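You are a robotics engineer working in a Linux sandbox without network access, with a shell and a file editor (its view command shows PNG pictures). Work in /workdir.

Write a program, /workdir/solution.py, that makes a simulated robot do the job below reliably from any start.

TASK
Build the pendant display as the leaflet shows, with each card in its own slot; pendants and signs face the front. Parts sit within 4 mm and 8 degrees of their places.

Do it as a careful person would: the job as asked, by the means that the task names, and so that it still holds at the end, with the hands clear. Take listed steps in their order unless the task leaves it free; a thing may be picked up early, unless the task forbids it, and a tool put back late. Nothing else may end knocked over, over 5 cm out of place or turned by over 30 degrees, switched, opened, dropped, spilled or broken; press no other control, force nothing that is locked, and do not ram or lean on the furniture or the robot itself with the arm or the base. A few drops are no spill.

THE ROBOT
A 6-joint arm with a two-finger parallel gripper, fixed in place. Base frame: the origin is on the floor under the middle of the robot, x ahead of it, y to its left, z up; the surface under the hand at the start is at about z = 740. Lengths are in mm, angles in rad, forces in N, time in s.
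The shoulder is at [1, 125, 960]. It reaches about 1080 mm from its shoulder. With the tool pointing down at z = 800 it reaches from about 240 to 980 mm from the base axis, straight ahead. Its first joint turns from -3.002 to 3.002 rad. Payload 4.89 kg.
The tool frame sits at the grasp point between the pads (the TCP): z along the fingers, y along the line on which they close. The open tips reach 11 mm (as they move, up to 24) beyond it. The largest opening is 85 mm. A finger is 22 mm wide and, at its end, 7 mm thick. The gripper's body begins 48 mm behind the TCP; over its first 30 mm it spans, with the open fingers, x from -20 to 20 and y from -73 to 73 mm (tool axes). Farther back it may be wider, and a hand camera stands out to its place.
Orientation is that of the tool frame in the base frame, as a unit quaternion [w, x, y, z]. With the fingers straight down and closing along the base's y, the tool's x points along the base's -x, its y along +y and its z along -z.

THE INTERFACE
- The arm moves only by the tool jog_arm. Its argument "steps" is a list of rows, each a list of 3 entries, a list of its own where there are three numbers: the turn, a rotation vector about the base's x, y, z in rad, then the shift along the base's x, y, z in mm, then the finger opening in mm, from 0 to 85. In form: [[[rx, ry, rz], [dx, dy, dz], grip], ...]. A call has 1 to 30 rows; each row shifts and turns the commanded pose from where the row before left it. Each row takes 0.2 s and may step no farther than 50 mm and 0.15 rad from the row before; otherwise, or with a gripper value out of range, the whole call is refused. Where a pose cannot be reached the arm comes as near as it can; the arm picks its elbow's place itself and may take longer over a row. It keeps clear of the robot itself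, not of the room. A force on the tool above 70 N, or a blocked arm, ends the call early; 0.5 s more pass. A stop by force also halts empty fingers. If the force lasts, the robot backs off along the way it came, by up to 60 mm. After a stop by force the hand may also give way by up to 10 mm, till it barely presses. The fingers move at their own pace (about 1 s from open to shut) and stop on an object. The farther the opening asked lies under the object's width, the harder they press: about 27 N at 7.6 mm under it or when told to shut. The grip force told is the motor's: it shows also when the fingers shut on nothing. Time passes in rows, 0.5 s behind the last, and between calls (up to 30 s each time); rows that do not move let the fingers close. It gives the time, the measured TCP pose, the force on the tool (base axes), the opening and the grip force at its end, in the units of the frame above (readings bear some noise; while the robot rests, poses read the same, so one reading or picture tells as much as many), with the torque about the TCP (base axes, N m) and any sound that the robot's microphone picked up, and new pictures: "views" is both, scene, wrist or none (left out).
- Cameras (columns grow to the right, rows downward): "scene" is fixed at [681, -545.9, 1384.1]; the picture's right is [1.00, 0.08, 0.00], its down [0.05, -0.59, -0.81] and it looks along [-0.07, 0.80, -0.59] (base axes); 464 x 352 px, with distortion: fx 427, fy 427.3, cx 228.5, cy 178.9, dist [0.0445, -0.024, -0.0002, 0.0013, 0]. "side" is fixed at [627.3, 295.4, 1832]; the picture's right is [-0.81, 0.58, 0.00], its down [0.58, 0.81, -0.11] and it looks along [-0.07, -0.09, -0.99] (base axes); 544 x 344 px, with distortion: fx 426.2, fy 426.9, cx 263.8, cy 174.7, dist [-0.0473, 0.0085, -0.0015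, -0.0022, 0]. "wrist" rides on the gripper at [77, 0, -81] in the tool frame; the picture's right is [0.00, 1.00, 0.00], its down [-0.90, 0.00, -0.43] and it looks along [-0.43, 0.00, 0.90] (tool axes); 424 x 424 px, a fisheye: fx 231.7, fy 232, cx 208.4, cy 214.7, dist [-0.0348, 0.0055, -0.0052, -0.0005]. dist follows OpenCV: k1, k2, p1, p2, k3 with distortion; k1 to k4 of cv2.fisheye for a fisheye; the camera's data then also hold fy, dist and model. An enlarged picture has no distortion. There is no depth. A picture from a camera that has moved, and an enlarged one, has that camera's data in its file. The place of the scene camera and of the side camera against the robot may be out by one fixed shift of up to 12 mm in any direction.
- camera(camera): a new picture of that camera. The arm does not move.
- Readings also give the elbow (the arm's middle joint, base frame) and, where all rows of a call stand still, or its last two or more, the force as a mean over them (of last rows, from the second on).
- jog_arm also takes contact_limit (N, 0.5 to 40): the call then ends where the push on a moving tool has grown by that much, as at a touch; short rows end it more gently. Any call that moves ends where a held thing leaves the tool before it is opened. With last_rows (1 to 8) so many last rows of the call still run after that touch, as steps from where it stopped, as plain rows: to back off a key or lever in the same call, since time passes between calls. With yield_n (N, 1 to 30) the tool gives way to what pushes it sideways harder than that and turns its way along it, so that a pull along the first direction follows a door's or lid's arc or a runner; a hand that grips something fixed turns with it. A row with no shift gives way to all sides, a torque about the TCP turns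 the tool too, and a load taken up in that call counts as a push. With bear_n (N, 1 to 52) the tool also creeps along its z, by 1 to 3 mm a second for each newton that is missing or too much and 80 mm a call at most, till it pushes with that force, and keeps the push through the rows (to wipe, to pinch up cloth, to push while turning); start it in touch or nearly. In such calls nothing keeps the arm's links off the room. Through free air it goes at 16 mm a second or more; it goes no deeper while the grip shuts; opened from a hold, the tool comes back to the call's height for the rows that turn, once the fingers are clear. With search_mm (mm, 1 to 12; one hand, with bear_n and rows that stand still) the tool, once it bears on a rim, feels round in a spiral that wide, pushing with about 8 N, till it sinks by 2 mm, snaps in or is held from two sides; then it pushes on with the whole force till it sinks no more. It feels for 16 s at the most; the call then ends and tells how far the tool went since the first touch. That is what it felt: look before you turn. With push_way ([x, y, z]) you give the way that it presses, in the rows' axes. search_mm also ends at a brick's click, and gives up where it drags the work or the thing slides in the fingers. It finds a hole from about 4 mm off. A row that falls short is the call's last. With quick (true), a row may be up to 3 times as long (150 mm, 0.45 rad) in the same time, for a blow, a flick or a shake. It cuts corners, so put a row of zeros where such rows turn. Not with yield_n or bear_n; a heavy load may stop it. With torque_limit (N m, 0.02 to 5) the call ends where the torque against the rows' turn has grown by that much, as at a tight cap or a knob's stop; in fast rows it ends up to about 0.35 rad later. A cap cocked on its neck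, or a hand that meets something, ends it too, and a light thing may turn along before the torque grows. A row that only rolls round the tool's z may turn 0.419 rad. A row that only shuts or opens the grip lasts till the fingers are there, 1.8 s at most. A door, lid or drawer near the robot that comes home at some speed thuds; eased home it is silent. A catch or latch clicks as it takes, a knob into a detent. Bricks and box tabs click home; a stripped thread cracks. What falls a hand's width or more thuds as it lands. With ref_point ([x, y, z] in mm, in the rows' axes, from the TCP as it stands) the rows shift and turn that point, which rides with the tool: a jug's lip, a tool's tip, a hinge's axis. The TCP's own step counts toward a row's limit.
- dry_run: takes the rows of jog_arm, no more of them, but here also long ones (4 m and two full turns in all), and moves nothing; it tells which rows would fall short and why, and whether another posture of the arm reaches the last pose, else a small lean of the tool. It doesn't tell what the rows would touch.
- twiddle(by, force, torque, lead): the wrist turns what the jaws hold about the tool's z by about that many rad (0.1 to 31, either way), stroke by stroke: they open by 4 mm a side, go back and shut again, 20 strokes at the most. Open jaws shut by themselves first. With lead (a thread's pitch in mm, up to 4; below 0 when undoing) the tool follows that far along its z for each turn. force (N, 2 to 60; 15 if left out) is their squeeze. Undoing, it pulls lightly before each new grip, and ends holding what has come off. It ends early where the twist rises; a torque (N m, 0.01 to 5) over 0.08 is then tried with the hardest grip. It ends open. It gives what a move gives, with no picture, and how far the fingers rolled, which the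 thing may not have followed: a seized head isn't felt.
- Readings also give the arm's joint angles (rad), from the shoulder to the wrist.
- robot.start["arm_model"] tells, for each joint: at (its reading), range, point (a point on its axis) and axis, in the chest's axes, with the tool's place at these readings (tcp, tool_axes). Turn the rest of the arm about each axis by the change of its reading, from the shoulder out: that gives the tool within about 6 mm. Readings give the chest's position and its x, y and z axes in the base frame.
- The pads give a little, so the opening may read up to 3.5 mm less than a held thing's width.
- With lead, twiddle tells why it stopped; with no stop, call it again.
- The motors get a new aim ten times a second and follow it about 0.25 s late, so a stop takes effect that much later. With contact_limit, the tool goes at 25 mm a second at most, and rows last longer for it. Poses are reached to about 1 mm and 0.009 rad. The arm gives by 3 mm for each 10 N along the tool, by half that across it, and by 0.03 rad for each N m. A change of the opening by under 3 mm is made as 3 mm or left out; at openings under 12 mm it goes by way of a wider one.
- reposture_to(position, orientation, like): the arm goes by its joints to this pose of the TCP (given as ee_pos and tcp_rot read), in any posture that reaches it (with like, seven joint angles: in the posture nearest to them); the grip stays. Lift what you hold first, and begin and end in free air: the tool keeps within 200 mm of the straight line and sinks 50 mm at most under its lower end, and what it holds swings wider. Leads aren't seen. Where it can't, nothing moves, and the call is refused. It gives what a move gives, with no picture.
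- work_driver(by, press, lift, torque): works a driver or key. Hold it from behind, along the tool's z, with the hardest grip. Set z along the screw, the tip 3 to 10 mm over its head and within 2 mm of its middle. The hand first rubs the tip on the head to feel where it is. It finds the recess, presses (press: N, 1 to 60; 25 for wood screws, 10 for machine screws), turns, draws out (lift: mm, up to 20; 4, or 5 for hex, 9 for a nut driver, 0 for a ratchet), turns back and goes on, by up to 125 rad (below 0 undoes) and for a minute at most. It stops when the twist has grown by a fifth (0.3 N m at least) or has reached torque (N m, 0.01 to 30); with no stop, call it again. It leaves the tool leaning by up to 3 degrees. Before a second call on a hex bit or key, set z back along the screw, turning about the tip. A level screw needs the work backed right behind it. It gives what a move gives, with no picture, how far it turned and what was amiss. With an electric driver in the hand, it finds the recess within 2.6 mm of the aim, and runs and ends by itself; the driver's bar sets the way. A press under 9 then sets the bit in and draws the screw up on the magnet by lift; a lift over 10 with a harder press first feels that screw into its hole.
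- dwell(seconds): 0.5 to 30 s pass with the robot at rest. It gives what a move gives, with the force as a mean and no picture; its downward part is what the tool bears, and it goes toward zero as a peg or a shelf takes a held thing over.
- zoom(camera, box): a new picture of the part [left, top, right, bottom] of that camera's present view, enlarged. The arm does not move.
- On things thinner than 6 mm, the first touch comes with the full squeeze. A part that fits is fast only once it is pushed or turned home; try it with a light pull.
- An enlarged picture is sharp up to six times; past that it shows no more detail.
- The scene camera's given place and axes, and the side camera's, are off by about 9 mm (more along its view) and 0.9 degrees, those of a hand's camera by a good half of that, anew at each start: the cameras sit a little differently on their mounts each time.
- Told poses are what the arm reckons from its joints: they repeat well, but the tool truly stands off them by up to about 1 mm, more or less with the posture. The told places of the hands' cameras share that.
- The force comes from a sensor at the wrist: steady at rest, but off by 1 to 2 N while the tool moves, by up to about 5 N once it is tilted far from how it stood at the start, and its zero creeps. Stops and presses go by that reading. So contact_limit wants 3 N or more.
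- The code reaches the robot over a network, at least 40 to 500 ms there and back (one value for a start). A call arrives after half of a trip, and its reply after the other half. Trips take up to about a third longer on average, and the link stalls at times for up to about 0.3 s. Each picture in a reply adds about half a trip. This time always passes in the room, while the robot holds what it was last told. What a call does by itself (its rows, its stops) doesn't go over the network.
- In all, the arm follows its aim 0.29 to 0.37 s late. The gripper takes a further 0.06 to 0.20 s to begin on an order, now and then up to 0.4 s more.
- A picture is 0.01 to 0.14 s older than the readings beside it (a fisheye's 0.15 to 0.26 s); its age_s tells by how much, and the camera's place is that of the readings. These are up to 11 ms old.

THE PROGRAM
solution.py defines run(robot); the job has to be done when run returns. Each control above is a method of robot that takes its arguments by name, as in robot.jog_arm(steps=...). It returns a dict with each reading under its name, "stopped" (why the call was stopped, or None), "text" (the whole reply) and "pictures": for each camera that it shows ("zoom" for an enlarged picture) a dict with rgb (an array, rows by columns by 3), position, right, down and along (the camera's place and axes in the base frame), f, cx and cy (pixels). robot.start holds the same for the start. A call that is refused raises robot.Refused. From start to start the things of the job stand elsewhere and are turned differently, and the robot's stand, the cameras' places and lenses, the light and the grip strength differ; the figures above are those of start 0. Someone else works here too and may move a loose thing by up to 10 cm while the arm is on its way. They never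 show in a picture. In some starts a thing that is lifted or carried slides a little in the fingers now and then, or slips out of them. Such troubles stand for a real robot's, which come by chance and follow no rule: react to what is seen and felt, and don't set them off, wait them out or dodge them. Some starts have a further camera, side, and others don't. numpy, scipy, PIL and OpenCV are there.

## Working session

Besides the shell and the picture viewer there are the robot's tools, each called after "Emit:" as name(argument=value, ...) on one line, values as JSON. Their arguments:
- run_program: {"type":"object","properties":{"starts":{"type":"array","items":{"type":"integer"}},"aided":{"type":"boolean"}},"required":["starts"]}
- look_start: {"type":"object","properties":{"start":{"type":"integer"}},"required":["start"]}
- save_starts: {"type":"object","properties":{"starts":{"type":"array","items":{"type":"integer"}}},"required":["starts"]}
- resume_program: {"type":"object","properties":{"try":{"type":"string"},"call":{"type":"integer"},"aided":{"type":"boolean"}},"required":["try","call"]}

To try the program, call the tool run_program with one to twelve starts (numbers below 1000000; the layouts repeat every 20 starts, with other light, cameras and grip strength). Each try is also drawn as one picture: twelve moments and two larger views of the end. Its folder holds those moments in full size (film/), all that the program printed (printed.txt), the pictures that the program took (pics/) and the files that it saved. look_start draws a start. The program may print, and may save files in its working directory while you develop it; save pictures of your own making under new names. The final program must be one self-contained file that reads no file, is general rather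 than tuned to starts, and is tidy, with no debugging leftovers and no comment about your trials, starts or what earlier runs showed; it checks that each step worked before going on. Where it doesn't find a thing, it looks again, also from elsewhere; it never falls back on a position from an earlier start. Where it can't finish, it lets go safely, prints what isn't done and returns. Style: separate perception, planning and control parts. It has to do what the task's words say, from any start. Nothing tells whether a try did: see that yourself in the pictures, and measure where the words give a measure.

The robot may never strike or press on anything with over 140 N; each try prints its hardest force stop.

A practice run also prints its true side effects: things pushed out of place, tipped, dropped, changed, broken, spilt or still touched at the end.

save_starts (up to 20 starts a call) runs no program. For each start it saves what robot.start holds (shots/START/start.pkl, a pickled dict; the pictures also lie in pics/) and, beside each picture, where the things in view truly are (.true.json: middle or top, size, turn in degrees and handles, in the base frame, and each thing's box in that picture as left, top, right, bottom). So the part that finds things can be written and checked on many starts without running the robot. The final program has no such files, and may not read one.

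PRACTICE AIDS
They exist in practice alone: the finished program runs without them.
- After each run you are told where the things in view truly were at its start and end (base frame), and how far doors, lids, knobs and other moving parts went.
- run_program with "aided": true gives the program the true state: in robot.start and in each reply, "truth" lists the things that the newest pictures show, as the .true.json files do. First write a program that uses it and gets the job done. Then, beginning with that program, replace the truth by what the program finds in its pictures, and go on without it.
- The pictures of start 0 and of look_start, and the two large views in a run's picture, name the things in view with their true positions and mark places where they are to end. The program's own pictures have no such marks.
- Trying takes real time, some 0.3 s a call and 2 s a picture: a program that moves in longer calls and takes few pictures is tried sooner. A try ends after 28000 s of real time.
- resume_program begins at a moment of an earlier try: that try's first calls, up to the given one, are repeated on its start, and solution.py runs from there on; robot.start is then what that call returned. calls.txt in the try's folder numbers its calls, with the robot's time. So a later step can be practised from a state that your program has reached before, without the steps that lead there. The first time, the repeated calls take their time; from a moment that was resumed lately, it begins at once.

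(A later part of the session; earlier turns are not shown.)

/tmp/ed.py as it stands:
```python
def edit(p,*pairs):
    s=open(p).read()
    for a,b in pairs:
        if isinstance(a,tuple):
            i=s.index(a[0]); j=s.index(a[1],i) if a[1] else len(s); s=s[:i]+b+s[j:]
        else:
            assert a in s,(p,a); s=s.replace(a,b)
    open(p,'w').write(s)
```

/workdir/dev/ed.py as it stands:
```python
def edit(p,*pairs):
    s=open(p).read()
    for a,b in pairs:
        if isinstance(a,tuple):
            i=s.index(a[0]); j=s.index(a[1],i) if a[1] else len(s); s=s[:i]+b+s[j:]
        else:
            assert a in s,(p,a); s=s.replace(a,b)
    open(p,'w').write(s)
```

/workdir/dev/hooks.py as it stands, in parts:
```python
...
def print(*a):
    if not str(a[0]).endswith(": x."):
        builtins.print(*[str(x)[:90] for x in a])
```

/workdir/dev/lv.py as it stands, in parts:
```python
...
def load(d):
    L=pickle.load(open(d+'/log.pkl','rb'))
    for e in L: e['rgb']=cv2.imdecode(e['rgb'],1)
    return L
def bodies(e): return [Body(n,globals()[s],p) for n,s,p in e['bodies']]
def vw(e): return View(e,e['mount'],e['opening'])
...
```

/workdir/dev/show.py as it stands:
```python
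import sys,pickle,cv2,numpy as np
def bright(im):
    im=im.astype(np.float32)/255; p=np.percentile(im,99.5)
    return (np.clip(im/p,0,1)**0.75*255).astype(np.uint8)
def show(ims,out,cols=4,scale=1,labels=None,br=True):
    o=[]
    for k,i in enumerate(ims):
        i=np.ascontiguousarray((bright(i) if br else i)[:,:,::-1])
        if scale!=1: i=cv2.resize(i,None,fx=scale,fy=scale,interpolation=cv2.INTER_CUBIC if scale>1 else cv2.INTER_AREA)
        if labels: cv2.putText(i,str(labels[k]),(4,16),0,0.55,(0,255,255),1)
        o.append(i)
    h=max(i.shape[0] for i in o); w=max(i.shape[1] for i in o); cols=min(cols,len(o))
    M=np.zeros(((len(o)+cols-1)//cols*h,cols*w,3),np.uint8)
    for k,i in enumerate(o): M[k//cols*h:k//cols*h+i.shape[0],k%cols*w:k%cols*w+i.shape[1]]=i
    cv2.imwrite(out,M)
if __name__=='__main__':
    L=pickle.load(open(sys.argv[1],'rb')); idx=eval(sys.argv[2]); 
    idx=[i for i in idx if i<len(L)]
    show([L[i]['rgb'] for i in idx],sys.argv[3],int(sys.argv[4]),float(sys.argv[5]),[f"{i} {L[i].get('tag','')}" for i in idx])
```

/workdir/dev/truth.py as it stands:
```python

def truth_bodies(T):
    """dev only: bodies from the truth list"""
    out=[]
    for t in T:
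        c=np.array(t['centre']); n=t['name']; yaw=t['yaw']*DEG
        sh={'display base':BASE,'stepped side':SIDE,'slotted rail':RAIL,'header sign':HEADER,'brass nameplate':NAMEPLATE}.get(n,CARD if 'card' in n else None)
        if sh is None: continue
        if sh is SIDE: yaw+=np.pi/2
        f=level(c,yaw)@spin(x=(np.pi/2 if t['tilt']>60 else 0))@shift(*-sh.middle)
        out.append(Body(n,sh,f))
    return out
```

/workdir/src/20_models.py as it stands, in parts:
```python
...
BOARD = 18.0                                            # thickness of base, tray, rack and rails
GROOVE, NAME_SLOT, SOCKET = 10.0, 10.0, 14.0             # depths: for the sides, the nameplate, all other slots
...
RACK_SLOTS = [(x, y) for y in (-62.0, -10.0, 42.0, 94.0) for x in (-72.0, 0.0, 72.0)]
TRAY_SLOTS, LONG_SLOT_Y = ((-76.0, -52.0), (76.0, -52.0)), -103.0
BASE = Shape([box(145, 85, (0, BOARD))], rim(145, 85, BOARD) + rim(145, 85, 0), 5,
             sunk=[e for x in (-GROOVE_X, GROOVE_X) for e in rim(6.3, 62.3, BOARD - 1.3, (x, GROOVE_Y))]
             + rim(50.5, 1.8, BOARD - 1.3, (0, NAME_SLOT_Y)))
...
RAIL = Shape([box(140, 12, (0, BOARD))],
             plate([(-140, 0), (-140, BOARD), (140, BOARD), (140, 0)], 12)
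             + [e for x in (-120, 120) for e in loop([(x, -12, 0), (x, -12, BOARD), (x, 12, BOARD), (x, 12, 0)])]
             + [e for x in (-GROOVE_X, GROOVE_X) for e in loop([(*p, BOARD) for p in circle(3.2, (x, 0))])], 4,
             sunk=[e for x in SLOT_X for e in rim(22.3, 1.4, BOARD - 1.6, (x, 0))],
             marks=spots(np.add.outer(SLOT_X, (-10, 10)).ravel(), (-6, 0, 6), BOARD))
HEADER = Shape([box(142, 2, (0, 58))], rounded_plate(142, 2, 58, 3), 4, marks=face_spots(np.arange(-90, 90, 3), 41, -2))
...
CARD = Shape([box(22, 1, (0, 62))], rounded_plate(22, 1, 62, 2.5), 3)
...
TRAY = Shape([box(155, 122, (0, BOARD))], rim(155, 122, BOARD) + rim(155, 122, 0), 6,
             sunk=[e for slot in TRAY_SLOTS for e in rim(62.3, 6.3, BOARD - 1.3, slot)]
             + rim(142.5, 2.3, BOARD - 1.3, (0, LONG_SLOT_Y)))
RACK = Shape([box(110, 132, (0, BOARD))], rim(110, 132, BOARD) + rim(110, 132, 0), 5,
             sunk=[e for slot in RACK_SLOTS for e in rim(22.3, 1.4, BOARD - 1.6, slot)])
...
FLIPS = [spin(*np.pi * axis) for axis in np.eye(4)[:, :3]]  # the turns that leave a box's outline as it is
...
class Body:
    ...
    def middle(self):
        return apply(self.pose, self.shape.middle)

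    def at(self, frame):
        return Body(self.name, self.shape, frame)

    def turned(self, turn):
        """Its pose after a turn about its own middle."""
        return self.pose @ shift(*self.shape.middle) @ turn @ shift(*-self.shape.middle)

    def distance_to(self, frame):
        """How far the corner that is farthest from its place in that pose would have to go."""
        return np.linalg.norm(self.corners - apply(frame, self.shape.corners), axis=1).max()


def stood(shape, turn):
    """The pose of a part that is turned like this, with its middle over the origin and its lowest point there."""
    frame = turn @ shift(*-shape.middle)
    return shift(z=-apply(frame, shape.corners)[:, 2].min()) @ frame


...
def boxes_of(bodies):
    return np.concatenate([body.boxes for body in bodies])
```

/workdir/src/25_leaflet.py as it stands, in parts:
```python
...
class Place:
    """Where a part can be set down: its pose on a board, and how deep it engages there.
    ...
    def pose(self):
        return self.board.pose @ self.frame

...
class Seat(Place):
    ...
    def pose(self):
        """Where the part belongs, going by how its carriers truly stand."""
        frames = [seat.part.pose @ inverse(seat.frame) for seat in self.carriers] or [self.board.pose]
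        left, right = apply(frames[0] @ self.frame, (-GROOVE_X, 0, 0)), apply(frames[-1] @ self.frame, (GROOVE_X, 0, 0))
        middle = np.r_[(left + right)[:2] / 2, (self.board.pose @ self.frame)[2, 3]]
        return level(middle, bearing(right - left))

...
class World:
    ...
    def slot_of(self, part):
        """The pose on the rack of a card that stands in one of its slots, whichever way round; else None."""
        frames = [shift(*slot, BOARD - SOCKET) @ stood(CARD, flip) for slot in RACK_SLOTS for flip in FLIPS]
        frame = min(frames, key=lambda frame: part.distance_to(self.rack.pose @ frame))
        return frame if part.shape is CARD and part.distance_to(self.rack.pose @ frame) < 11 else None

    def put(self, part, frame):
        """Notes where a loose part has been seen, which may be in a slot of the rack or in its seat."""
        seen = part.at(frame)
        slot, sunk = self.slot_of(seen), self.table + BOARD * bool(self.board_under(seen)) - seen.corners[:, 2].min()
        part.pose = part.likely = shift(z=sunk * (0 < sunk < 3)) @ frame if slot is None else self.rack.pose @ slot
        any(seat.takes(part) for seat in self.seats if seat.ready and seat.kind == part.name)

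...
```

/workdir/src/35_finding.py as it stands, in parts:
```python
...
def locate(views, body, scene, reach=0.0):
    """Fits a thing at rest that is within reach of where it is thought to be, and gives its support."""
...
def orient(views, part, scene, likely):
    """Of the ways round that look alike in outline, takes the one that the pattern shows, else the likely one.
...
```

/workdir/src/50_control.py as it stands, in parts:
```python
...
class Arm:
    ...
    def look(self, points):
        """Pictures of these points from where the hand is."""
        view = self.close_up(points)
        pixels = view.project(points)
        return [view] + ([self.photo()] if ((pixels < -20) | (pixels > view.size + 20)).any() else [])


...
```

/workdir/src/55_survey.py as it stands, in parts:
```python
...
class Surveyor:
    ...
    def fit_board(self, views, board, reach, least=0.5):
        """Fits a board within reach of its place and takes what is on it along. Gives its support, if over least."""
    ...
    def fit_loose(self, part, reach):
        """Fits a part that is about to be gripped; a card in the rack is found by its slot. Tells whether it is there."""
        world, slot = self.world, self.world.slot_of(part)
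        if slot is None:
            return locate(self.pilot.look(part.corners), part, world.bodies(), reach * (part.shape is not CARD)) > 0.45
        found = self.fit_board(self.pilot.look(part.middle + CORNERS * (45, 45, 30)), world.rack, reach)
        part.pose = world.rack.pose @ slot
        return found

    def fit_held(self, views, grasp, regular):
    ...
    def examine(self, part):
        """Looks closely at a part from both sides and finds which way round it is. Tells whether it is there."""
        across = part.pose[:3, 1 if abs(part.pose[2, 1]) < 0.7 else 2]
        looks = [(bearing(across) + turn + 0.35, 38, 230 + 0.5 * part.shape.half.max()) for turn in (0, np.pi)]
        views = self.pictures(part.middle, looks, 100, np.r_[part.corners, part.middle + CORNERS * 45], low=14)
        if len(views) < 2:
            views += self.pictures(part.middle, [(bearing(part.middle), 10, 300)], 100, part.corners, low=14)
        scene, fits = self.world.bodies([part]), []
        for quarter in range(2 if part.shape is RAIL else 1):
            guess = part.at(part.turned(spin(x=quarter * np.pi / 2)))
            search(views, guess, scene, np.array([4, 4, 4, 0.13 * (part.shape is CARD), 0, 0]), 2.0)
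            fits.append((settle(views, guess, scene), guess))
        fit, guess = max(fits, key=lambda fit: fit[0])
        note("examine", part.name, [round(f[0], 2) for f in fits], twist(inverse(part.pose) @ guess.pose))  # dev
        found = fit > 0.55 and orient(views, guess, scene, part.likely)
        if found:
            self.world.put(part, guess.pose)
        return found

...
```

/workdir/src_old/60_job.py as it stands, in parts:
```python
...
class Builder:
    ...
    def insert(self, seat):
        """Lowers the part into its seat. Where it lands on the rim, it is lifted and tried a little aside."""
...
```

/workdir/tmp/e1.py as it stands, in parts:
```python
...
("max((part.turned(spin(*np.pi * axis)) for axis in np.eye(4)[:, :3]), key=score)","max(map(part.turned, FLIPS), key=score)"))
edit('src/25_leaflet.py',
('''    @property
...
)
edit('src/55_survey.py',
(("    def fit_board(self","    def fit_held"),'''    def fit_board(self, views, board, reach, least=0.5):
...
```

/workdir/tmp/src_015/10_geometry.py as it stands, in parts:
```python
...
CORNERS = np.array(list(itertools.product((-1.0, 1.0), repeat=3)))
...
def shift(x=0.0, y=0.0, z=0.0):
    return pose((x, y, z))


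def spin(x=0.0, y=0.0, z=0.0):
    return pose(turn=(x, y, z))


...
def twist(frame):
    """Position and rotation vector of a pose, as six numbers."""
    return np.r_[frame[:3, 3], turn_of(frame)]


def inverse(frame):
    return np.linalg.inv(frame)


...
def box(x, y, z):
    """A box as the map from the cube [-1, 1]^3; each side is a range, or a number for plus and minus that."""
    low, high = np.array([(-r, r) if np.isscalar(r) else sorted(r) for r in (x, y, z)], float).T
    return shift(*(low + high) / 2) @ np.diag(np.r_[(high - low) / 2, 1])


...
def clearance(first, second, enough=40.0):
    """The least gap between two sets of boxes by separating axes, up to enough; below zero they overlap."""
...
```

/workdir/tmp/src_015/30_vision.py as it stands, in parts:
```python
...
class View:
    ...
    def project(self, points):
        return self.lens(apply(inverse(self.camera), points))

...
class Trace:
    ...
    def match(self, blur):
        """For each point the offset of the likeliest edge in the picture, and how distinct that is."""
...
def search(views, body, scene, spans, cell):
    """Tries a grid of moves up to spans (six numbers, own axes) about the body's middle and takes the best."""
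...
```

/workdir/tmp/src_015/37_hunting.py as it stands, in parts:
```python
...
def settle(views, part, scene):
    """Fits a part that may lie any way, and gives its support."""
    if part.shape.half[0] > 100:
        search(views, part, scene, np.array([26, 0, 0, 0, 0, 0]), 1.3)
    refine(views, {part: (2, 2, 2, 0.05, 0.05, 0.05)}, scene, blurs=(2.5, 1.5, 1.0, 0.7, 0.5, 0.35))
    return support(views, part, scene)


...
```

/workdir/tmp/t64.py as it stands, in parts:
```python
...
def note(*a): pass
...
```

```bash
cd /workdir && cat src/37_hunting.py; cat dev/lv.py; cat runs/01[0-7]*/notes.txt | grep " examine" | sed -E 's/.*examine ([a-z ]*) \[([^]]*)\].*/\1 \2/' | tr -d '(),' | python3 -c "
import sys,collections
d=collections.defaultdict(list)
for l in sys.stdin:
    w=l.split(); n=[x for x in w if not x[0].isdigit()][-1]; d[n].append(max(float(x) for x in w if x[0].isdigit()))
for n,v in d.items(): print(n,' '.join('%d'%round(100*x) for x in sorted(v)))
"
```

```text
# ======================================================================
# Perception: finding a part that has fallen, whichever way it lies
# ======================================================================

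PART_TINTS = {"side": [MATERIALS["dark"], (0.8, -1.6, -1.0)], "rail": [MATERIALS["cream"]],
              "header": [MATERIALS["red"], MATERIALS["paper"]],
              "nameplate": [BRASS, (0.5, -1.2, 0.6), (0.4, -0.3, -1.4)],
              "black": [(0.2, 0.2, -1.5)], "teal": [CARD_TINTS["teal"]], "white": [(0.35, -0.04, 0.6), (0.35, -0.1, -0.2)]}


def strange_clues(view, part, scene):
    """Per pixel, what the known things don't explain: the edges, and how much the colour is the part's."""
    def likeness(seen):
        misses = (seen[..., None, :] - np.array(PART_TINTS[part.name.split()[0]])) / (0.28, 0.6, 0.6)
        return np.exp(-0.5 * (misses ** 2).sum(-1)).max(-1)

    seen, labels = tints(view.smooth, view.table_colour), np.zeros(view.free.shape, np.uint8)
    scene = sorted(scene, key=lambda body: body.corners[:, 2].max() * (body.shape is not LEAFLET))
    for number, body in enumerate(scene):
        view.paint(labels, inverse(view.camera) @ body.boxes, number + 1)
    expected = np.zeros((len(scene) + 1, 3))
    for number in np.unique(labels[view.free & (labels > 0)]):
        expected[number] = np.median(seen[view.free & (labels == number)], 0)
    change = seen - expected[labels]
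    change[..., 2] *= np.where(change[..., 2] < 0, 0.4, 1.0)
    known = np.maximum(np.exp(-0.5 * ((change / (0.15, 0.3, 0.22)) ** 2).sum(-1)), likeness(expected)[labels])
    if part.shape is SIDE:
        known[np.array([False] + [body.shape in (BASE, SIDE) for body in scene])[labels]] = 1
    explained = cv2.morphologyEx(labels, cv2.MORPH_GRADIENT, np.ones((3, 3), np.uint8))
    for body in scene:
        radius = max(2, round(2.6 * view.focal[0] / np.linalg.norm(view.camera[:3, 3] - body.middle)))
        for pixel in view.project(apply(body.pose, Trace(view, body, scene).points)):
            cv2.circle(explained, np.rint(pixel).astype(int).tolist(), radius, 1, -1)
    own = likeness(seen)
    weight = np.array([1] + [0.3 if body.shape is LEAFLET else 1 for body in scene])[labels] * view.free * (explained == 0)
    edge_weight = weight * (0.3 + 0.7 * cv2.dilate(np.float32(own), np.ones((5, 5), np.uint8)))
    colour = np.float32(own * (1 - known) * weight)
    colour = np.maximum(colour - cv2.GaussianBlur(colour, (0, 0), 30), 0) - 0.3 * (1 - own) * weight
    return np.float32(view.edges * edge_weight[..., None]), np.float32(colour)


def settle(views, part, scene):
    """Fits a part that may lie any way, and gives its support."""
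    if part.shape.half[0] > 100:
        search(views, part, scene, np.array([26, 0, 0, 0, 0, 0]), 1.3)
    refine(views, {part: (2, 2, 2, 0.05, 0.05, 0.05)}, scene, blurs=(2.5, 1.5, 1.0, 0.7, 0.5, 0.35))
    return support(views, part, scene)


class Room:
    """How far each spot near a place is from the known things; inside them, that is below zero."""

    CELL = 4.0

    def __init__(self, bodies, place, reach, table):
        boxes = boxes_of(bodies)
        self.origin = np.array([place[0] - reach, place[1] - reach, table - 5 * self.CELL])
        self.size = np.ceil(np.array([2 * reach, 2 * reach, 240]) / self.CELL).astype(int)
        grid = np.float32(np.moveaxis(np.indices(self.size), 0, -1) * self.CELL + self.origin)
        self.gaps = np.minimum(grid[..., 2] - table, 20)
        for solid, corners in zip(boxes, corners_of(boxes)):
            near = tuple(map(slice, self.cells(corners.min(0) - 20), self.cells(corners.max(0) + 20) + 1))
            half = np.linalg.norm(solid[:3, :3], axis=0)
            gaps = ((np.abs(apply(inverse(solid), grid[near])) - 1) * half).max(-1)
            self.gaps[near] = np.minimum(self.gaps[near], gaps)
        for body, depth in itertools.product(bodies, np.arange(0, SOCKET, 3)):
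            slots = apply(body.pose, body.shape.points[body.shape.depths > 0] - depth * UP)
            self.gaps[tuple(self.cells(slots).T)] = 0

    def cells(self, points):
        return np.clip(np.rint((points - self.origin) / self.CELL), 0, self.size - 1).astype(int)

    def gaps_at(self, points):
        return self.gaps[tuple(np.moveaxis(self.cells(points), -1, 0))]

    def oddness(self, points):
        """How far each set of points is from resting on something: sunk into it, or afloat."""
        gaps = self.gaps_at(points)
        return 0.3 * np.maximum(-gaps - 2, 0).mean(1) + 0.02 * np.maximum(gaps.min(1) - 6, 0)


class Hunt:
    """A search by many guesses, each of which climbs towards what the pictures show."""

    def __init__(self, views, part, scene, table, spread):
        self.views, self.part, self.scene, self.table, self.spread = views, part, scene, table, spread
        shape = part.shape
        self.clues = [strange_clues(view, part, scene) for view in views]
        self.room = Room(scene, part.middle, 2.5 * spread + 150, table)
        self.random = np.random.default_rng(len(views))
        self.half = shape.half
        inner = self.random.uniform(np.maximum(shape.low, -120), np.minimum(shape.high, 120), (400, 3))
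        inside = np.any([(np.abs(apply(inverse(b), inner)) < 1).all(1) for b in shape.boxes], 0)
        order = self.random.permutation(np.flatnonzero((shape.depths == 0) & (shape.radii == 0)))
        self.inner, self.rims = inner[inside] - shape.middle, shape.points[order] - shape.middle
        self.tangents = shape.tangents[order]

    def rate(self, turns, middles, count, cell):
        """How well each guess fits, going by that many points on its edges and in its body."""
        points = np.r_[self.inner[:count], self.rims[:count], self.rims[:count] + self.tangents[:count]]
        faces = self.half.prod() / self.half
        clues = []
        for view, images in zip(self.views, self.clues):
            scale = view.focal[0] / np.linalg.norm(view.camera[:3, 3] - middles.mean(0))
            clues.append([cv2.GaussianBlur(image, (0, 0), max(0.5 * cell * scale, 0.5)) for image in images])
        scores = []
        for first in range(0, len(turns), 10000):
            axes, places = turns[first:first + 10000], middles[first:first + 10000]
            placed, score = points @ axes.transpose(0, 2, 1) + places[:, None], 0
            for view, (edges, colour) in zip(self.views, clues):
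                inner, rims, ahead = np.split(view.lens(np.float32(apply(inverse(view.camera), placed))), 3, 1)
                area = np.abs(np.einsum("ni,nij->nj", unit(places - view.camera[:3, 3]), axes)) @ faces / faces.max()
                score += view.sample(inner, colour).mean(1) * np.sqrt(area)
                score -= (view.sample(rims, edges) * doubled(unit(ahead - rims))).sum(2).mean(1) * (1.5 + cell / 3)
            astray = ((places - self.part.middle)[:, :2] ** 2).sum(1) / self.spread ** 2
            scores.append(score / len(self.views) - self.room.oddness(placed[:, :2 * count]) - 0.05 * astray)
        return np.concatenate(scores)

    def likely_spots(self, count):
        """Spots near where the part was last, mostly those that show its colour from all sides."""
        places = self.random.normal(self.part.middle, 1.6 * self.spread, (600, 500, 3))
        places[..., 2] = self.table + self.random.exponential(50, places.shape[:2])
        colour = np.mean([view.sample(view.project(places), clue[1]) for view, clue in zip(self.views, self.clues)], 0)
        weights = ((np.maximum(colour, 0) + 0.03) ** 3 * (self.room.gaps_at(places) > -3)).ravel().astype(float)
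        return self.random.choice(places.reshape(-1, 3), count, p=weights / weights.sum())

    def guesses(self, count):
        """Poses in which the part may have come to rest."""
        def mostly(usual, chance, other):
            return np.where(self.random.random(count) < chance, usual, other)

        anyhow = self.random.uniform(-np.pi, np.pi, (3, count))
        quarters = self.random.integers(4, size=(2, count)) * np.pi / 2
        tumbled = mostly(quarters[0] * (self.part.shape in (SIDE, CARD)), 0.6, anyhow[1] / 2)
        angles = [mostly(self.random.normal(heading(self.part.pose), 0.4, count), 0.5, anyhow[0]),
                  mostly(mostly(0, 0.5, self.random.normal(0, 0.2, count)), 0.75, tumbled),
                  mostly(quarters[1], 0.65, anyhow[2])]
        turns = Rotation.from_euler("ZYX", np.transpose(angles)).as_matrix()
        middles = self.likely_spots(count) - np.einsum("nij,nj->ni", turns, self.random.choice(self.inner, count))
        middles[::3] = self.random.normal(self.part.middle, self.spread, middles[::3].shape)
        lowest = (turns[:, 2] @ (self.part.shape.corners - self.part.shape.middle).T).min(1)
        middles[:, 2] = self.table - lowest + mostly(mostly(0, 0.5, BOARD), 0.75, self.random.uniform(0, 110, count))
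        return turns, middles

    def climb(self, turns, middles, cell, tries=30):
        """Replaces each guess by the best of some near it. Gives the new guesses and their scores."""
        levers = np.hypot(np.roll(self.half, 1), np.roll(self.half, 2))
        moves = self.random.normal(0, cell, (len(turns), tries, 6)) / np.r_[0.7, 0.7, 0.7, 0.7 * levers]
        moves *= self.random.random(moves.shape) < 0.4
        moves[:, 0] = 0
        places = (middles[:, None] + moves[..., :3] @ turns.transpose(0, 2, 1)).reshape(-1, 3)
        axes = np.repeat(turns, tries, 0) @ Rotation.from_rotvec(moves[..., 3:].reshape(-1, 3)).as_matrix()
        scores = self.rate(axes, places, 48, cell).reshape(-1, tries)
        best = scores.argmax(1) + np.arange(len(turns)) * tries
        return axes[best], places[best], scores.max(1)

    def varied(self, turns, middles, scores, count):
        """The best guesses, of which no two lie in nearly the same place."""
        order = np.argsort(-scores)
        cells = np.c_[np.floor(middles / 20), np.rint(1.5 * turns).reshape(-1, 9)]
        firsts = np.unique(cells[order], axis=0, return_index=True)[1]
        best = order[np.sort(firsts)[:count]]
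        return turns[best], middles[best], scores[best]

    def run(self, hints=()):
        """The likeliest poses of the part, the best first; hints are poses that are weighed as well."""
        turns, middles = self.guesses(300000)
        for count, keep in ((8, 25000), (40, 400)):
            turns, middles, scores = self.varied(turns, middles, self.rate(turns, middles, count, 8), keep)
        for cell, keep in ((8, 300), (6, 200), (5, 150), (4, 100), (3, 80), (2, 60), (1.5, 40), (1, 24)):
            for _ in range(3):
                turns, middles, scores = self.climb(turns, middles, cell)
            turns, middles, scores = self.varied(turns, middles, scores, keep)
        frames = [pose(middle, turn_of(turn)) @ shift(*-self.part.shape.middle) for turn, middle in zip(turns, middles)]
        fits = []
        for score, frame in zip(list(scores) + [scores[0]] * len(hints), frames + list(hints)):
            guess = self.part.at(frame)
            fits.append((score + 1.5 * settle(self.views, guess, self.scene), guess))
        note("hunt", [(round(s, 2), g.middle.round().tolist()) for s, g in sorted(fits, key=lambda fit: -fit[0])[:3]])  # dev
        return [guess for _, guess in sorted(fits, key=lambda fit: -fit[0])]
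# usage: lv.py rundir "indices" cols scale [o]  (o: overlay the bodies as logged with the NEXT picture, p: as logged with this one)
exec(open('/workdir/dev/load.py').read())
def load(d):
    L=pickle.load(open(d+'/log.pkl','rb'))
    for e in L: e['rgb']=cv2.imdecode(e['rgb'],1)
    return L
def bodies(e): return [Body(n,globals()[s],p) for n,s,p in e['bodies']]
def vw(e): return View(e,e['mount'],e['opening'])
if __name__=='__main__' and len(sys.argv)>4:
    L=load(sys.argv[1]); idx=[i for i in eval(sys.argv[2]) if i<len(L)]; k=float(sys.argv[4]); ims=[]
    for i in idx:
        if len(sys.argv)>5:
            j=i
            if sys.argv[5]=='o':
                while j<len(L)-1 and L[j]['call']-L[i]['call']==j-i: j+=1
            ims.append(overlay(vw(L[i]),bodies(L[j]),k=k))
        else: ims.append(cv2.resize(bright(L[i]['rgb']),None,fx=k,fy=k,interpolation=cv2.INTER_CUBIC if k>1 else cv2.INTER_AREA))
    show([np.ascontiguousarray(i[::-1,::-1]) for i in ims],'/workdir/tmp/a.png',int(sys.argv[3]),1,idx,br=False)
rail 19 25 37 37 38 39 39 43 43 44 45 45 46 47 47 49 50 50 53 54 55 56 58 60 68 69 71 71 71 72 72 72 72 72 72 76 80 81 81 82 83 83 84 86 87 87 87 87 87 88 88 88 88 88 88 89 90 90 90 91 91 91 91 93 93 94 94 94 94 94 95 95
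card 0 0 0 0 0 0 0 0 0 0 0 0 0 0 0 0 0 0 10 13 16 17 19 24 24 28 29 30 30 31 32 32 36 40 43 44 44 45 50 52 53 56 57 59 59 62 62 63 63 63 63 63 64 64 64 64 64 64 64 65 65 66 66 66 68 69 70 70 72 72 72 73 73 73 73 73 73 74 74 74 75 75 75 75 75 76 76 76 76 76 76 76 77 77 77 77 78 78 79 79 79 79 79 79 79 79 79 79 79 79 80 80 80 80 80 80 80 80 80 81 81 81 81 81 81 81 81 81 81 81 81 81 82 82 82 82 82 83 83 83 83 83 83 83 83 84 84 84 84 84 84 84 84 85 85 85 85 85 85 85 85 85 85 85 86 86 86 86 86 87 87 87 87 87 87 87 87 87 88 88 88 88 88 88 89 89 89 89 89 89 89 89 89 90 90 90 90 90 90 90 90 90 91 91 91 91 91 92 92 92 93 93 93 94
side 29 31 33 36 69 70 72 72 75 76 78 78 79 80 81 81 82 83 87
header 0 0 21 22 23 24 24 26 27 27 28 28 30 30 34 36 45 46 46 47 47 68 71 72 73 75 82 83 89 89 90
nameplate 0 0 12 23 23 24 42 60 62 72 73 76 78 79 81 82 83 84 87 90
```

```bash
cd /workdir && python3 dev/lv.py runs/017_start39 "[243,244,245,246]" 2 1.2 o
```

```text
(no output)
```

View /workdir/tmp/a.png

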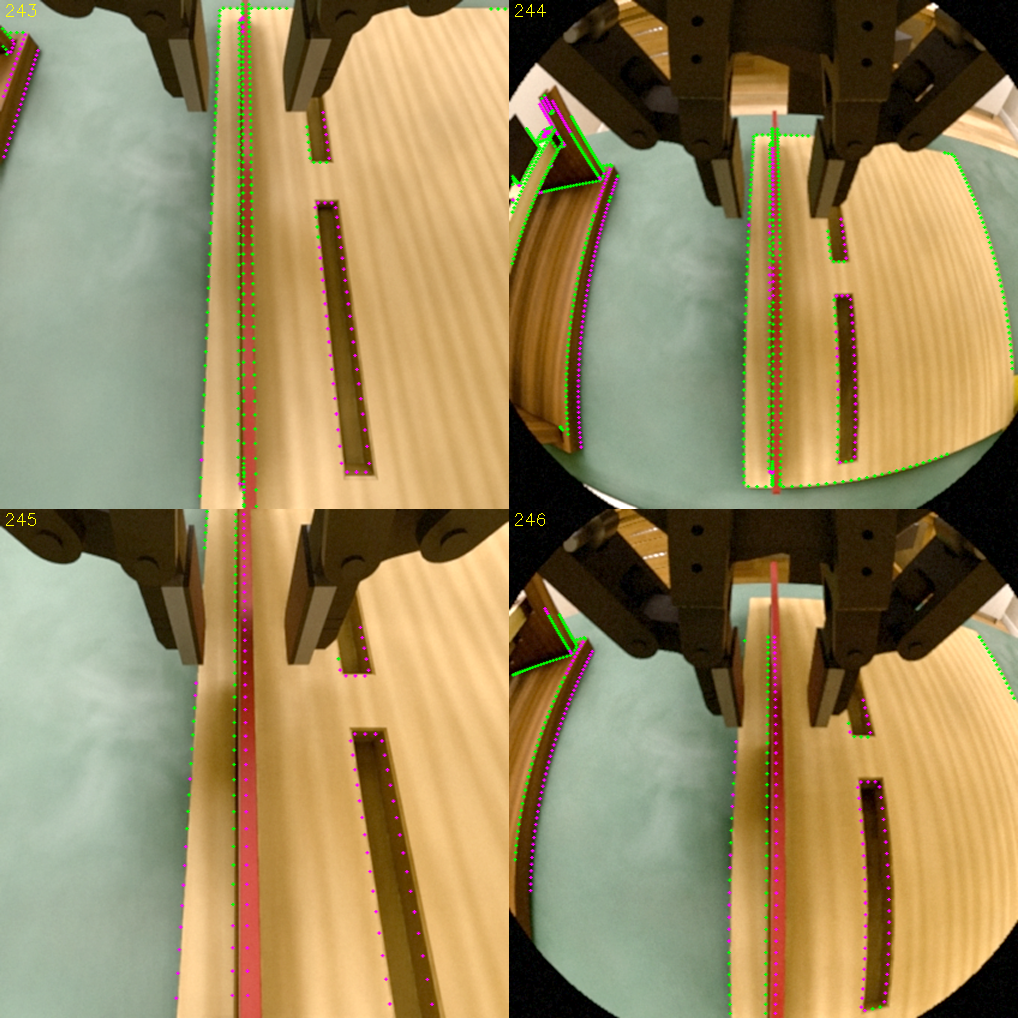

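```bash
cd /workdir && cat dev/load.py | head -30; cat > tmp/t70.py <<'E'
import sys; sys.argv=sys.argv[:1]
exec(open('/workdir/dev/lv.py').read())
L=load('runs/017_start34')
for idx in ([62,63],[64,65],[82,83],[87,88],[92,93],[98,99]):
    views=[vw(L[i]) for i in idx]
    bs=bodies(L[idx[-1]])
    # the examined rail: the one nearest to the view centre
    rails=[b for b in bs if b.shape is RAIL]
    part=min(rails,key=lambda b:np.linalg.norm(views[0].project(b.middle)-views[0].size/2))
    scene=[b for b in bs if b is not part]
    out=[]
    for spans in ([4,4,4,0,0,0],[4,10,10,0,0,0],[4,10,10,0.15,0.03,0]):
        fits=[]
        for q in range(2):
            g=part.at(part.turned(spin(x=q*np.pi/2)))
            search(views,g,scene,np.array(spans,float),2.0)
            fits.append((settle(views,g,scene),g))
        f,g=max(fits,key=lambda t:t[0]); out.append((round(f,2),g.middle.round().tolist(),round(g.pose[2,2],2)))
    print(idx,part.middle.round(),out)
E
python3 tmp/t70.py
```

```text
import glob,pickle,sys
sys.path.insert(0,'/workdir/dev')
for _f in sorted(glob.glob('/workdir/src/*.py')): exec(compile(open(_f).read(),_f,'exec'))
from show import show, bright
np.set_printoptions(precision=3,suppress=True,linewidth=170)
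def overlay(view,bodies,scene=(),k=2,match=True):
    im=cv2.resize(bright(view.rgb),None,fx=k,fy=k,interpolation=cv2.INTER_CUBIC)
    for b in bodies:
        t=Trace(view,b,list(scene)+list(bodies))
        if not len(t.points): continue
        t.linearise(); t.match(0.3)
        for p,o,s,sp in zip(t.pixels,t.offsets,t.strength,t.spread):
            ok=abs(o)<sp and s>0.3
            cv2.circle(im,tuple(int(round(((c+0.5)*k-0.5)*16)) for c in p),18,(0,255,0) if ok else (255,0,255),-1,cv2.LINE_AA,4)
    return im
def rect(view,T,ax,ay,org,xr,yr,res,grid=10):
    xs=np.arange(xr[0],xr[1],res); ys=np.arange(yr[1],yr[0],-res)
    P=np.array(org)+xs[None,:,None]*np.array(ax)+ys[:,None,None]*np.array(ay)
    uv=view.project(apply(T,P)).astype(np.float32)
    im=cv2.remap(bright(view.rgb),uv[...,0],uv[...,1],cv2.INTER_CUBIC)
    if grid:
        for x in range(int(np.ceil(xr[0]/grid))*grid,int(xr[1]),grid):
            c=min(int(round((x-xr[0])/res)),len(xs)-1); im[::4,c]=(0,0,255); cv2.putText(im,str(x),(c+2,10),0,0.35,(0,0,255),1)
        for y in range(int(np.ceil(yr[0]/grid))*grid,int(yr[1]),grid):
            c=min(int(round((yr[1]-y)/res)),len(ys)-1); im[c,::4]=(0,0,255); cv2.putText(im,str(y),(2,c-2),0,0.35,(0,0,255),1)
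    return im
exec(open('/workdir/dev/truth.py').read())
import time,json
def truth(k):
    T=[]
[62, 63] [296. 492. 775.] [(np.float32(0.47), [297.0, 490.0, 772.0], np.float64(1.0)), (np.float32(0.5), [294.0, 496.0, 766.0], np.float64(-0.41)), (np.float32(0.85), [297.0, 493.0, 768.0], np.float64(1.0))]
[64, 65] [296. 493. 766.] [(np.float32(0.58), [297.0, 491.0, 769.0], np.float64(-0.27)), (np.float32(0.63), [300.0, 488.0, 762.0], np.float64(-0.25)), (np.float32(0.83), [296.0, 493.0, 768.0], np.float64(1.0))]
[82, 83] [295. 496. 767.] [(np.float32(0.56), [297.0, 493.0, 767.0], np.float64(0.25)), (np.float32(0.84), [297.0, 493.0, 767.0], np.float64(1.0)), (np.float32(0.84), [297.0, 493.0, 767.0], np.float64(1.0))]
[87, 88] [294. 495. 766.] [(np.float32(0.6), [296.0, 493.0, 769.0], np.float64(-0.91)), (np.float32(0.88), [297.0, 493.0, 767.0], np.float64(-1.0)), (np.float32(0.88), [297.0, 493.0, 767.0], np.float64(-1.0))]
[92, 93] [298. 491. 770.] [(np.float32(0.54), [296.0, 492.0, 767.0], np.float64(0.25)), (np.float32(0.54), [296.0, 492.0, 767.0], np.float64(0.25)), (np.float32(0.83), [297.0, 493.0, 767.0], np.float64(1.0))]
[98, 99] [297. 493. 767.] [(np.float32(0.81), [297.0, 493.0, 767.0], np.float64(1.0)), (np.float32(0.81), [297.0, 493.0, 767.0], np.float64(1.0)), (np.float32(0.81), [297.0, 493.0, 767.0], np.float64(1.0))]
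```

```bash
cd /workdir && python3 - <<'E'
import sys; sys.path.insert(0,'dev')
from ed import edit
edit('src/55_survey.py',
("""        scene, fits = self.world.bodies([part]), []
        for quarter in range(2 if part.shape is RAIL else 1):
            guess = part.at(part.turned(spin(x=quarter * np.pi / 2)))
            search(views, guess, scene, np.array([4, 4, 4, 0.13 * (part.shape is CARD), 0, 0]), 2.0)
            fits.append((settle(views, guess, scene), guess))
        fit, guess = max(fits, key=lambda fit: fit[0])
        note("examine", part.name, [round(f[0], 2) for f in fits], twist(inverse(part.pose) @ guess.pose))  # dev
        found = fit > 0.55 and orient(views, guess, scene, part.likely)
""","""        scene = self.world.bodies([part])
        fit, guess = fit_fallen(views, part, scene)
        note("examine", part.name, [round(fit, 2)], twist(inverse(part.pose) @ guess.pose))  # dev
        found = fit > (0.62 if part.shape is RAIL else 0.55) and orient(views, guess, scene, part.likely)
"""),
("""        \"\"\"Fits a part that is about to be gripped; a card in the rack is found by its slot. Tells whether it is there.\"\"\"
        world, slot = self.world, self.world.slot_of(part)
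        if slot is None:
            return locate(self.pilot.look(part.corners), part, world.bodies(), reach * (part.shape is not CARD)) > 0.45
        found = self.fit_board(self.pilot.look(part.middle + CORNERS * (45, 45, 30)), world.rack, reach)
        part.pose = world.rack.pose @ slot
        return found
""","""        \"\"\"Fits a part that is about to be gripped, by its slot if that holds it snugly. Tells whether it is there.\"\"\"
        world, slot = self.world, self.world.slot_of(part)
        if not slot:
            return locate(self.pilot.look(part.corners), part, world.bodies(), reach * (part.shape is not CARD)) > 0.45
        views = self.pilot.look(np.r_[part.corners, part.middle + CORNERS * (45, 45, 30)])
        found = self.fit_board(views, slot.board, reach)
        part.pose = slot.pose
        return found
"""))
edit('src/37_hunting.py',
("""class Room:
""","""def fit_fallen(views, part, scene):
    \"\"\"Fits a part whose pose is roughly known; a rail may have rolled over. Gives the support and the fitted part.\"\"\"
    spans = [(4, 4, 4, 0.13 * (part.shape is CARD), 0, 0)] + [(4, 10, 10, 0.27, 0.03, 0)] * (part.shape is RAIL)
    fits = []
    for span, quarter in itertools.product(spans, range(len(spans))):
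        guess = part.at(part.turned(spin(x=quarter * np.pi / 2)))
        search(views, guess, scene, np.array(span), 2.0)
        fits.append((settle(views, guess, scene), guess))
    return max(fits, key=lambda fit: fit[0])


class Room:
"""))
edit('src/25_leaflet.py',
("""        \"\"\"The pose on the rack of a card that stands in one of its slots, whichever way round; else None.\"\"\"
        frames = [shift(*slot, BOARD - SOCKET) @ stood(CARD, flip) for slot in RACK_SLOTS for flip in FLIPS]
        frame = min(frames, key=lambda frame: part.distance_to(self.rack.pose @ frame))
        return frame if part.shape is CARD and part.distance_to(self.rack.pose @ frame) < 11 else None
""","""        \"\"\"The place of a card that stands in the rack, or of the header in the tray, whichever way round; else None.\"\"\"
        board, slots = {CARD: (self.rack, RACK_SLOTS), HEADER: (self.tray, [(0, LONG_SLOT_Y)])}.get(part.shape, (None, []))
        places = [Place(board, shift(*slot, BOARD - SOCKET) @ stood(part.shape, flip)) for slot in slots for flip in FLIPS]
        return next((place for place in places if part.distance_to(place.pose) < 11), None)
"""),
("""        part.pose = part.likely = shift(z=sunk * (0 < sunk < 3)) @ frame if slot is None else self.rack.pose @ slot
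""","""        part.pose = part.likely = slot.pose if slot else shift(z=sunk * (0 < sunk < 3)) @ frame
"""))
E
grep -n "slot_of" src/*.py dev/*.py
cat > tmp/t71.py <<'E'
import sys,re; dirs=sys.argv[1:]; sys.argv=sys.argv[:1]
exec(open('/workdir/dev/lv.py').read())
import os
for d in dirs:
    if not os.path.exists(d+'/log.pkl'): continue
    ex=[(int(m[1]),m[2]) for l in open(d+'/notes.txt') for m in [re.match(r'\[\d+\|(\d+)\] examine rail (\[.*?\])',l)] if m]
    if not ex: continue
    L=load(d)
    for i,old in ex:
        idx=[i-1,i]; views=[vw(L[j]) for j in idx]; bs=bodies(L[i])
        rails=[b for b in bs if b.shape is RAIL]
        part=min(rails,key=lambda b:np.linalg.norm(views[1].project(b.middle)-views[1].size/2))
        t=time.time(); f,g=fit_fallen(views,part,[b for b in bs if b is not part])
        o=max(float(x) for x in re.findall(r'\d\.\d+',old))
        print(d[5:],i,o,'%.2f'%f,(g.middle-part.middle).round(),'%.1fs'%(time.time()-t)) if abs(f-o)>0.04 else None
E
python3 tmp/t71.py runs/01[2-7]*
```

```text
src/25_leaflet.py:132:    def slot_of(self, part):
src/25_leaflet.py:141:        slot, sunk = self.slot_of(seen), self.table + BOARD * bool(self.board_under(seen)) - seen.corners[:, 2].min()
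src/55_survey.py:155:        world, slot = self.world, self.world.slot_of(part)
013_start10 24 0.76 0.81 [-1. -1. -0.] 1.5s
013_start10 73 0.38 0.61 [ 5. 19. -9.] 2.0s
013_start13 28 0.25 0.31 [-4.  8. 10.] 2.0s
014_start0 90 0.19 0.30 [-30. -13.   7.] 2.0s
014_start15 70 0.43 0.58 [-12.   3.  -9.] 1.8s
014_start15 87 0.55 0.68 [ 9. -2. -9.] 1.8s
014_start15 90 0.45 0.72 [ 2. -6.  9.] 1.6s
014_start15 108 0.37 0.69 [10. -3. -9.] 1.9s
014_start15 130 0.45 0.69 [ -8.   3. -10.] 1.9s
014_start15 146 0.5 0.67 [10. -4. -9.] 1.7s
014_start15 164 0.39 0.58 [-8.  2. -8.] 1.9s
014_start15 182 0.43 0.74 [  8.  -1. -10.] 1.8s
014_start15 202 0.47 0.70 [ 9. -4. -9.] 1.9s
014_start15 220 0.53 0.65 [ -2. -12.  -8.] 1.8s
014_start15 238 0.37 0.66 [10. -4. -9.] 1.9s
014_start15 255 0.49 0.58 [ 0. 15. -7.] 1.9s
014_start15 275 0.5 0.73 [ 9. -3. -9.] 1.8s
014_start15 291 0.44 0.69 [-11.   6.  -8.] 1.7s
014_start15 310 0.39 0.70 [ 10.  -3. -10.] 1.6s
014_start15 328 0.46 0.76 [  7.  -1. -10.] 1.6s
017_start34 63 0.47 0.85 [ 0.  1. -8.] 1.7s
017_start34 65 0.58 0.83 [1. 0. 2.] 1.5s
017_start34 83 0.56 0.84 [ 2. -3.  1.] 1.6s
017_start34 88 0.6 0.88 [ 3. -2.  1.] 1.2s
017_start34 93 0.54 0.83 [-1.  2. -3.] 1.6s
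```

```bash
cd /workdir && cat > tmp/t72.py <<'E'
import sys,re; dirs=sys.argv[1:]; sys.argv=sys.argv[:1]
exec(open('/workdir/dev/lv.py').read())
for d in dirs:
    ex=[(int(m[1]),m[2]) for l in open(d+'/notes.txt') for m in [re.match(r'\[\d+\|(\d+)\] examine rail (\[.*?\])',l)] if m]
    L=load(d)
    for i,old in ex:
        idx=[i-1,i]; views=[vw(L[j]) for j in idx]; bs=bodies(L[i])
        rails=[b for b in bs if b.shape is RAIL]
        part=min(rails,key=lambda b:np.linalg.norm(views[1].project(b.middle)-views[1].size/2))
        f,g=fit_fallen(views,part,[b for b in bs if b is not part])
        T=[t for j in idx for t in (L[j]['truth'] or []) if 'rail' in str(t.get('name'))]
        if i==ex[0][0]: print(T[:1])
        key='middle'
        tt=min(T,key=lambda t:np.linalg.norm(np.array(t[key])-g.middle)) if T else None
        print(i,'%.2f'%f,g.middle.round(),g.pose[2,:3].round(2),tt and (np.array(tt[key])-g.middle).round(1))
E
python3 tmp/t72.py runs/014_start15 runs/013_start10
```

```text
[{'name': 'slotted rail', 'centre': [338.0, 455.0, 767.0], 'size': [280.0, 24.0, 18.0], 'yaw': 45.0, 'tilt': 0, 'foot_top_z': [758.0, 776.0]}]Traceback (most recent call last):
  File "/workdir/tmp/t72.py", line 14, in <module>
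    tt=min(T,key=lambda t:np.linalg.norm(np.array(t[key])-g.middle)) if T else None
       ~~~^^^^^^^^^^^^^^^^^^^^^^^^^^^^^^^^^^^^^^^^^^^^^^^^^^^^^^^^^^
  File "/workdir/tmp/t72.py", line 14, in <lambda>
    tt=min(T,key=lambda t:np.linalg.norm(np.array(t[key])-g.middle)) if T else None
                                                  ~^^^^^
KeyError: 'middle'
```

```bash
cd /workdir && sed -i "s/key='middle'/key='centre'/; s/round(1))$/round(1),tt and (tt['tilt'],tt['foot_top_z']))/" tmp/t72.py && python3 tmp/t72.py runs/014_start15 runs/013_start10
```

```text
[{'name': 'slotted rail', 'centre': [338.0, 455.0, 767.0], 'size': [280.0, 24.0, 18.0], 'yaw': 45.0, 'tilt': 0, 'foot_top_z': [758.0, 776.0]}]
14 0.87 [480. 237. 752.] [-0.    1.   -0.01] [ 1.7 -0.2 -0.2] (90, [740.0, 764.0])
70 0.58 [381. 402. 759.] [-0.    0.99  0.16] [-2.4  9.4 10.6] (90, [758.0, 782.0])
76 0.82 [377. 410. 770.] [-0.   -1.   -0.02] [ 1.6  0.7 -0.2] (90, [758.0, 782.0])
87 0.68 [420. 379. 758.] [ 0.    1.   -0.05] [ 4.8 -8.6 11.6] (90, [758.0, 782.0])
90 0.72 [424. 370. 770.] [ 0.   -1.    0.02] [ 1.1  0.4 -0.5] (90, [758.0, 782.0])
96 0.72 [424. 370. 770.] [ 0.   -1.    0.02] [ 1.2  0.3 -0.4] (90, [758.0, 782.0])
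108 0.69 [438. 361. 758.] [ 0.    1.   -0.06] [ 4.7 -8.4 11.7] (90, [758.0, 782.0])
114 0.88 [442. 352. 770.] [-0. -1. -0.] [ 1.4  0.6 -0.4] (90, [758.0, 782.0])
116 0.88 [441. 352. 770.] [-0. -1. -0.] [ 1.5  0.8 -0.2] (90, [758.0, 782.0])
130 0.69 [384. 401. 758.] [ 0.    1.   -0.01] [-2.5  8.6 11.8] (90, [758.0, 782.0])
136 0.69 [381. 410. 770.] [ 0.   -1.    0.02] [ 0.7  0.2 -0.3] (90, [758.0, 782.0])
146 0.67 [439. 359. 758.] [-0.    1.    0.06] [ 4.3 -8.4 11.5] (90, [758.0, 782.0])
152 0.91 [442. 351. 770.] [ 0.  1. -0.] [0.9 0.4 0. ] (90, [758.0, 782.0])
164 0.58 [367. 419. 760.] [0.01 0.99 0.16] [-2.9  9.6 10.3] (90, [758.0, 782.0])
170 0.68 [363. 428. 770.] [ 0.   -1.    0.02] [ 1.   1.  -0.4] (90, [758.0, 782.0])
182 0.74 [381. 417. 759.] [0.   1.   0.06] [ 4.8 -8.8 11.2] (90, [758.0, 782.0])
188 0.72 [385. 408. 770.] [ 0.   -1.    0.02] [ 0.9  0.2 -0.2] (90, [758.0, 782.0])
190 0.72 [385. 408. 770.] [-0.    1.    0.02] [ 0.9  0.  -0.2] (90, [758.0, 782.0])
202 0.70 [421. 376. 759.] [-0.01  1.    0.06] [ 5.3 -8.4 11.4] (90, [758.0, 782.0])
208 0.71 [425. 368. 770.] [ 0.   -1.    0.02] [ 1.2  0.1 -0.4] (90, [758.0, 782.0])
220 0.65 [411. 366. 759.] [ 0.    1.   -0.04] [15.2  2.6 11.3] (90, [758.0, 782.0])
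226 0.71 [425. 368. 770.] [ 0.   -1.    0.03] [ 1.   1.1 -0.3] (90, [758.0, 782.0])
238 0.66 [439. 360. 758.] [ 0.    1.   -0.05] [ 4.  -8.  11.6] (90, [758.0, 782.0])
244 0.88 [442. 351. 770.] [ 0.  1. -0.] [ 0.8  0.9 -0.3] (90, [758.0, 782.0])
255 0.58 [357. 449. 760.] [-0.    0.99  0.14] [-12.2  -1.   10.2] (90, [758.0, 782.0])
261 0.83 [344. 448. 770.] [-0.   -1.   -0.02] [ 1.4  0.3 -0.3] (90, [758.0, 782.0])
263 0.71 [344. 448. 770.] [-0.    1.    0.02] [ 1.3  0.4 -0.3] (90, [758.0, 782.0])
275 0.73 [438. 362. 758.] [0.   1.   0.05] [ 5.1 -7.9 11.5] (90, [758.0, 782.0])
281 0.88 [442. 353. 770.] [ 0.    1.   -0.01] [ 1.5  0.6 -0.2] (90, [758.0, 782.0])
291 0.69 [347. 440. 759.] [ 0.    1.   -0.09] [-1.7  9.2 11. ] (90, [758.0, 782.0])
297 0.83 [343. 448. 770.] [-0.   -1.   -0.01] [ 1.6  1.  -0.2] (90, [758.0, 782.0])
310 0.70 [402. 397. 758.] [ 0.    1.   -0.05] [ 4.3 -8.  11.6] (90, [758.0, 782.0])
316 0.72 [405. 388. 770.] [-0.    1.    0.02] [ 0.8  1.2 -0.3] (90, [758.0, 782.0])
328 0.76 [399. 398. 759.] [-0.    1.    0.06] [ 5.8 -8.2 11.5] (90, [758.0, 782.0])
334 0.72 [403. 389. 770.] [ 0.   -1.    0.03] [ 1.6  0.8 -0.5] (90, [758.0, 782.0])
336 0.72 [403. 389. 770.] [-0.    1.    0.02] [ 1.7  0.8 -0.2] (90, [758.0, 782.0])
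[{'name': 'slotted rail', 'centre': [301.0, 632.0, 767.0], 'size': [280.0, 24.0, 18.0], 'yaw': 45.0, 'tilt': 0, 'foot_top_z': [758.0, 776.0]}]
24 0.81 [436. 433. 753.] [-0.    0.25 -0.97] [-0.7 -0.1 -0.6] (90, [740.0, 764.0])
73 0.61 [307. 651. 759.] [-0.    0.92 -0.39] [-35.3  13.3  -9.8] (0, [740.0, 759.0])
79 0.94 [274. 664. 750.] [-0.01 -0.01 -1.  ] [-1.9  0.3 -0.7] (0, [740.0, 759.0])
```

```bash
cd /workdir && python3 - <<'E'
import sys; sys.path.insert(0,'dev')
from ed import edit
edit('src/37_hunting.py',
(("def fit_fallen(","class Room:"),'''def fit_fallen(views, part, scene):
    """Fits a part whose pose is roughly known. Gives the support and the fitted part.

    A rail may have rolled over, and its long edges fit in many places; but it can't be sunk into a board.
    """
    boards = [body for body in scene if body.shape in (BASE, TRAY, RACK)]
    ground = np.concatenate([boxes_of(boards), [boards[0].pose @ box(3000, 3000, (-100, 0))]])
    spans = [(4, 4, 4, 0.13 * (part.shape is CARD), 0, 0)] + [(4, 10, 10, 0.27, 0.03, 0)] * (part.shape is RAIL)
    fits = []
    for span, quarter in itertools.product(spans, range(len(spans))):
        guess = part.at(part.turned(spin(x=quarter * np.pi / 2)))
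        search(views, guess, scene, np.array(span), 2.0)
        fit = settle(views, guess, scene)
        fits.append((fit + 0.05 * min(clearance(guess.boxes, ground) + 3, 0) * (part.shape is RAIL), guess))
    return max(fits, key=lambda fit: fit[0])


'''))
E
grep -n "class Room" -B3 -A2 src/37_hunting.py;  python3 tmp/t72.py runs/014_start15 runs/013_start10 | awk '$2>0.55'; python3 tmp/t71.py runs/017* runs/016* runs/015*
```

```text
66-    return max(fits, key=lambda fit: fit[0])
67-
68-
69:class Room:
70-    """How far each spot near a place is from the known things; inside them, that is below zero."""
71-
14 0.87 [480. 237. 752.] [-0.    1.   -0.01] [ 1.7 -0.2 -0.2] (90, [740.0, 764.0])
76 0.82 [377. 410. 770.] [-0.   -1.   -0.02] [ 1.6  0.7 -0.2] (90, [758.0, 782.0])
90 0.72 [424. 370. 770.] [ 0.   -1.    0.02] [ 1.1  0.4 -0.5] (90, [758.0, 782.0])
96 0.72 [424. 370. 770.] [ 0.   -1.    0.02] [ 1.2  0.3 -0.4] (90, [758.0, 782.0])
114 0.88 [442. 352. 770.] [-0. -1. -0.] [ 1.4  0.6 -0.4] (90, [758.0, 782.0])
116 0.88 [441. 352. 770.] [-0. -1. -0.] [ 1.5  0.8 -0.2] (90, [758.0, 782.0])
136 0.69 [381. 410. 770.] [ 0.   -1.    0.02] [ 0.7  0.2 -0.3] (90, [758.0, 782.0])
152 0.91 [442. 351. 770.] [ 0.  1. -0.] [0.9 0.4 0. ] (90, [758.0, 782.0])
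170 0.68 [363. 428. 770.] [ 0.   -1.    0.02] [ 1.   1.  -0.4] (90, [758.0, 782.0])
188 0.72 [385. 408. 770.] [ 0.   -1.    0.02] [ 0.9  0.2 -0.2] (90, [758.0, 782.0])
190 0.72 [385. 408. 770.] [-0.    1.    0.02] [ 0.9  0.  -0.2] (90, [758.0, 782.0])
208 0.71 [425. 368. 770.] [ 0.   -1.    0.02] [ 1.2  0.1 -0.4] (90, [758.0, 782.0])
226 0.71 [425. 368. 770.] [ 0.   -1.    0.03] [ 1.   1.1 -0.3] (90, [758.0, 782.0])
244 0.88 [442. 351. 770.] [ 0.  1. -0.] [ 0.8  0.9 -0.3] (90, [758.0, 782.0])
261 0.83 [344. 448. 770.] [-0.   -1.   -0.02] [ 1.4  0.3 -0.3] (90, [758.0, 782.0])
263 0.71 [344. 448. 770.] [-0.    1.    0.02] [ 1.3  0.4 -0.3] (90, [758.0, 782.0])
281 0.88 [442. 353. 770.] [ 0.    1.   -0.01] [ 1.5  0.6 -0.2] (90, [758.0, 782.0])
297 0.83 [343. 448. 770.] [-0.   -1.   -0.01] [ 1.6  1.  -0.2] (90, [758.0, 782.0])
316 0.72 [405. 388. 770.] [-0.    1.    0.02] [ 0.8  1.2 -0.3] (90, [758.0, 782.0])
334 0.72 [403. 389. 770.] [ 0.   -1.    0.03] [ 1.6  0.8 -0.5] (90, [758.0, 782.0])
336 0.72 [403. 389. 770.] [-0.    1.    0.02] [ 1.7  0.8 -0.2] (90, [758.0, 782.0])
24 0.76 [436. 433. 752.] [ 0.    1.   -0.01] [-0.9  0.3 -0.2] (90, [740.0, 764.0])
79 0.94 [274. 664. 750.] [-0.01 -0.01 -1.  ] [-1.9  0.3 -0.7] (0, [740.0, 759.0])
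017_start34 63 0.47 0.85 [ 0.  1. -8.] 2.3s
017_start34 65 0.58 0.83 [1. 0. 2.] 2.0s
017_start34 83 0.56 0.84 [ 2. -3.  1.] 1.9s
017_start34 88 0.6 0.88 [ 3. -2.  1.] 1.5s
017_start34 93 0.54 0.83 [-1.  2. -3.] 2.0s
```

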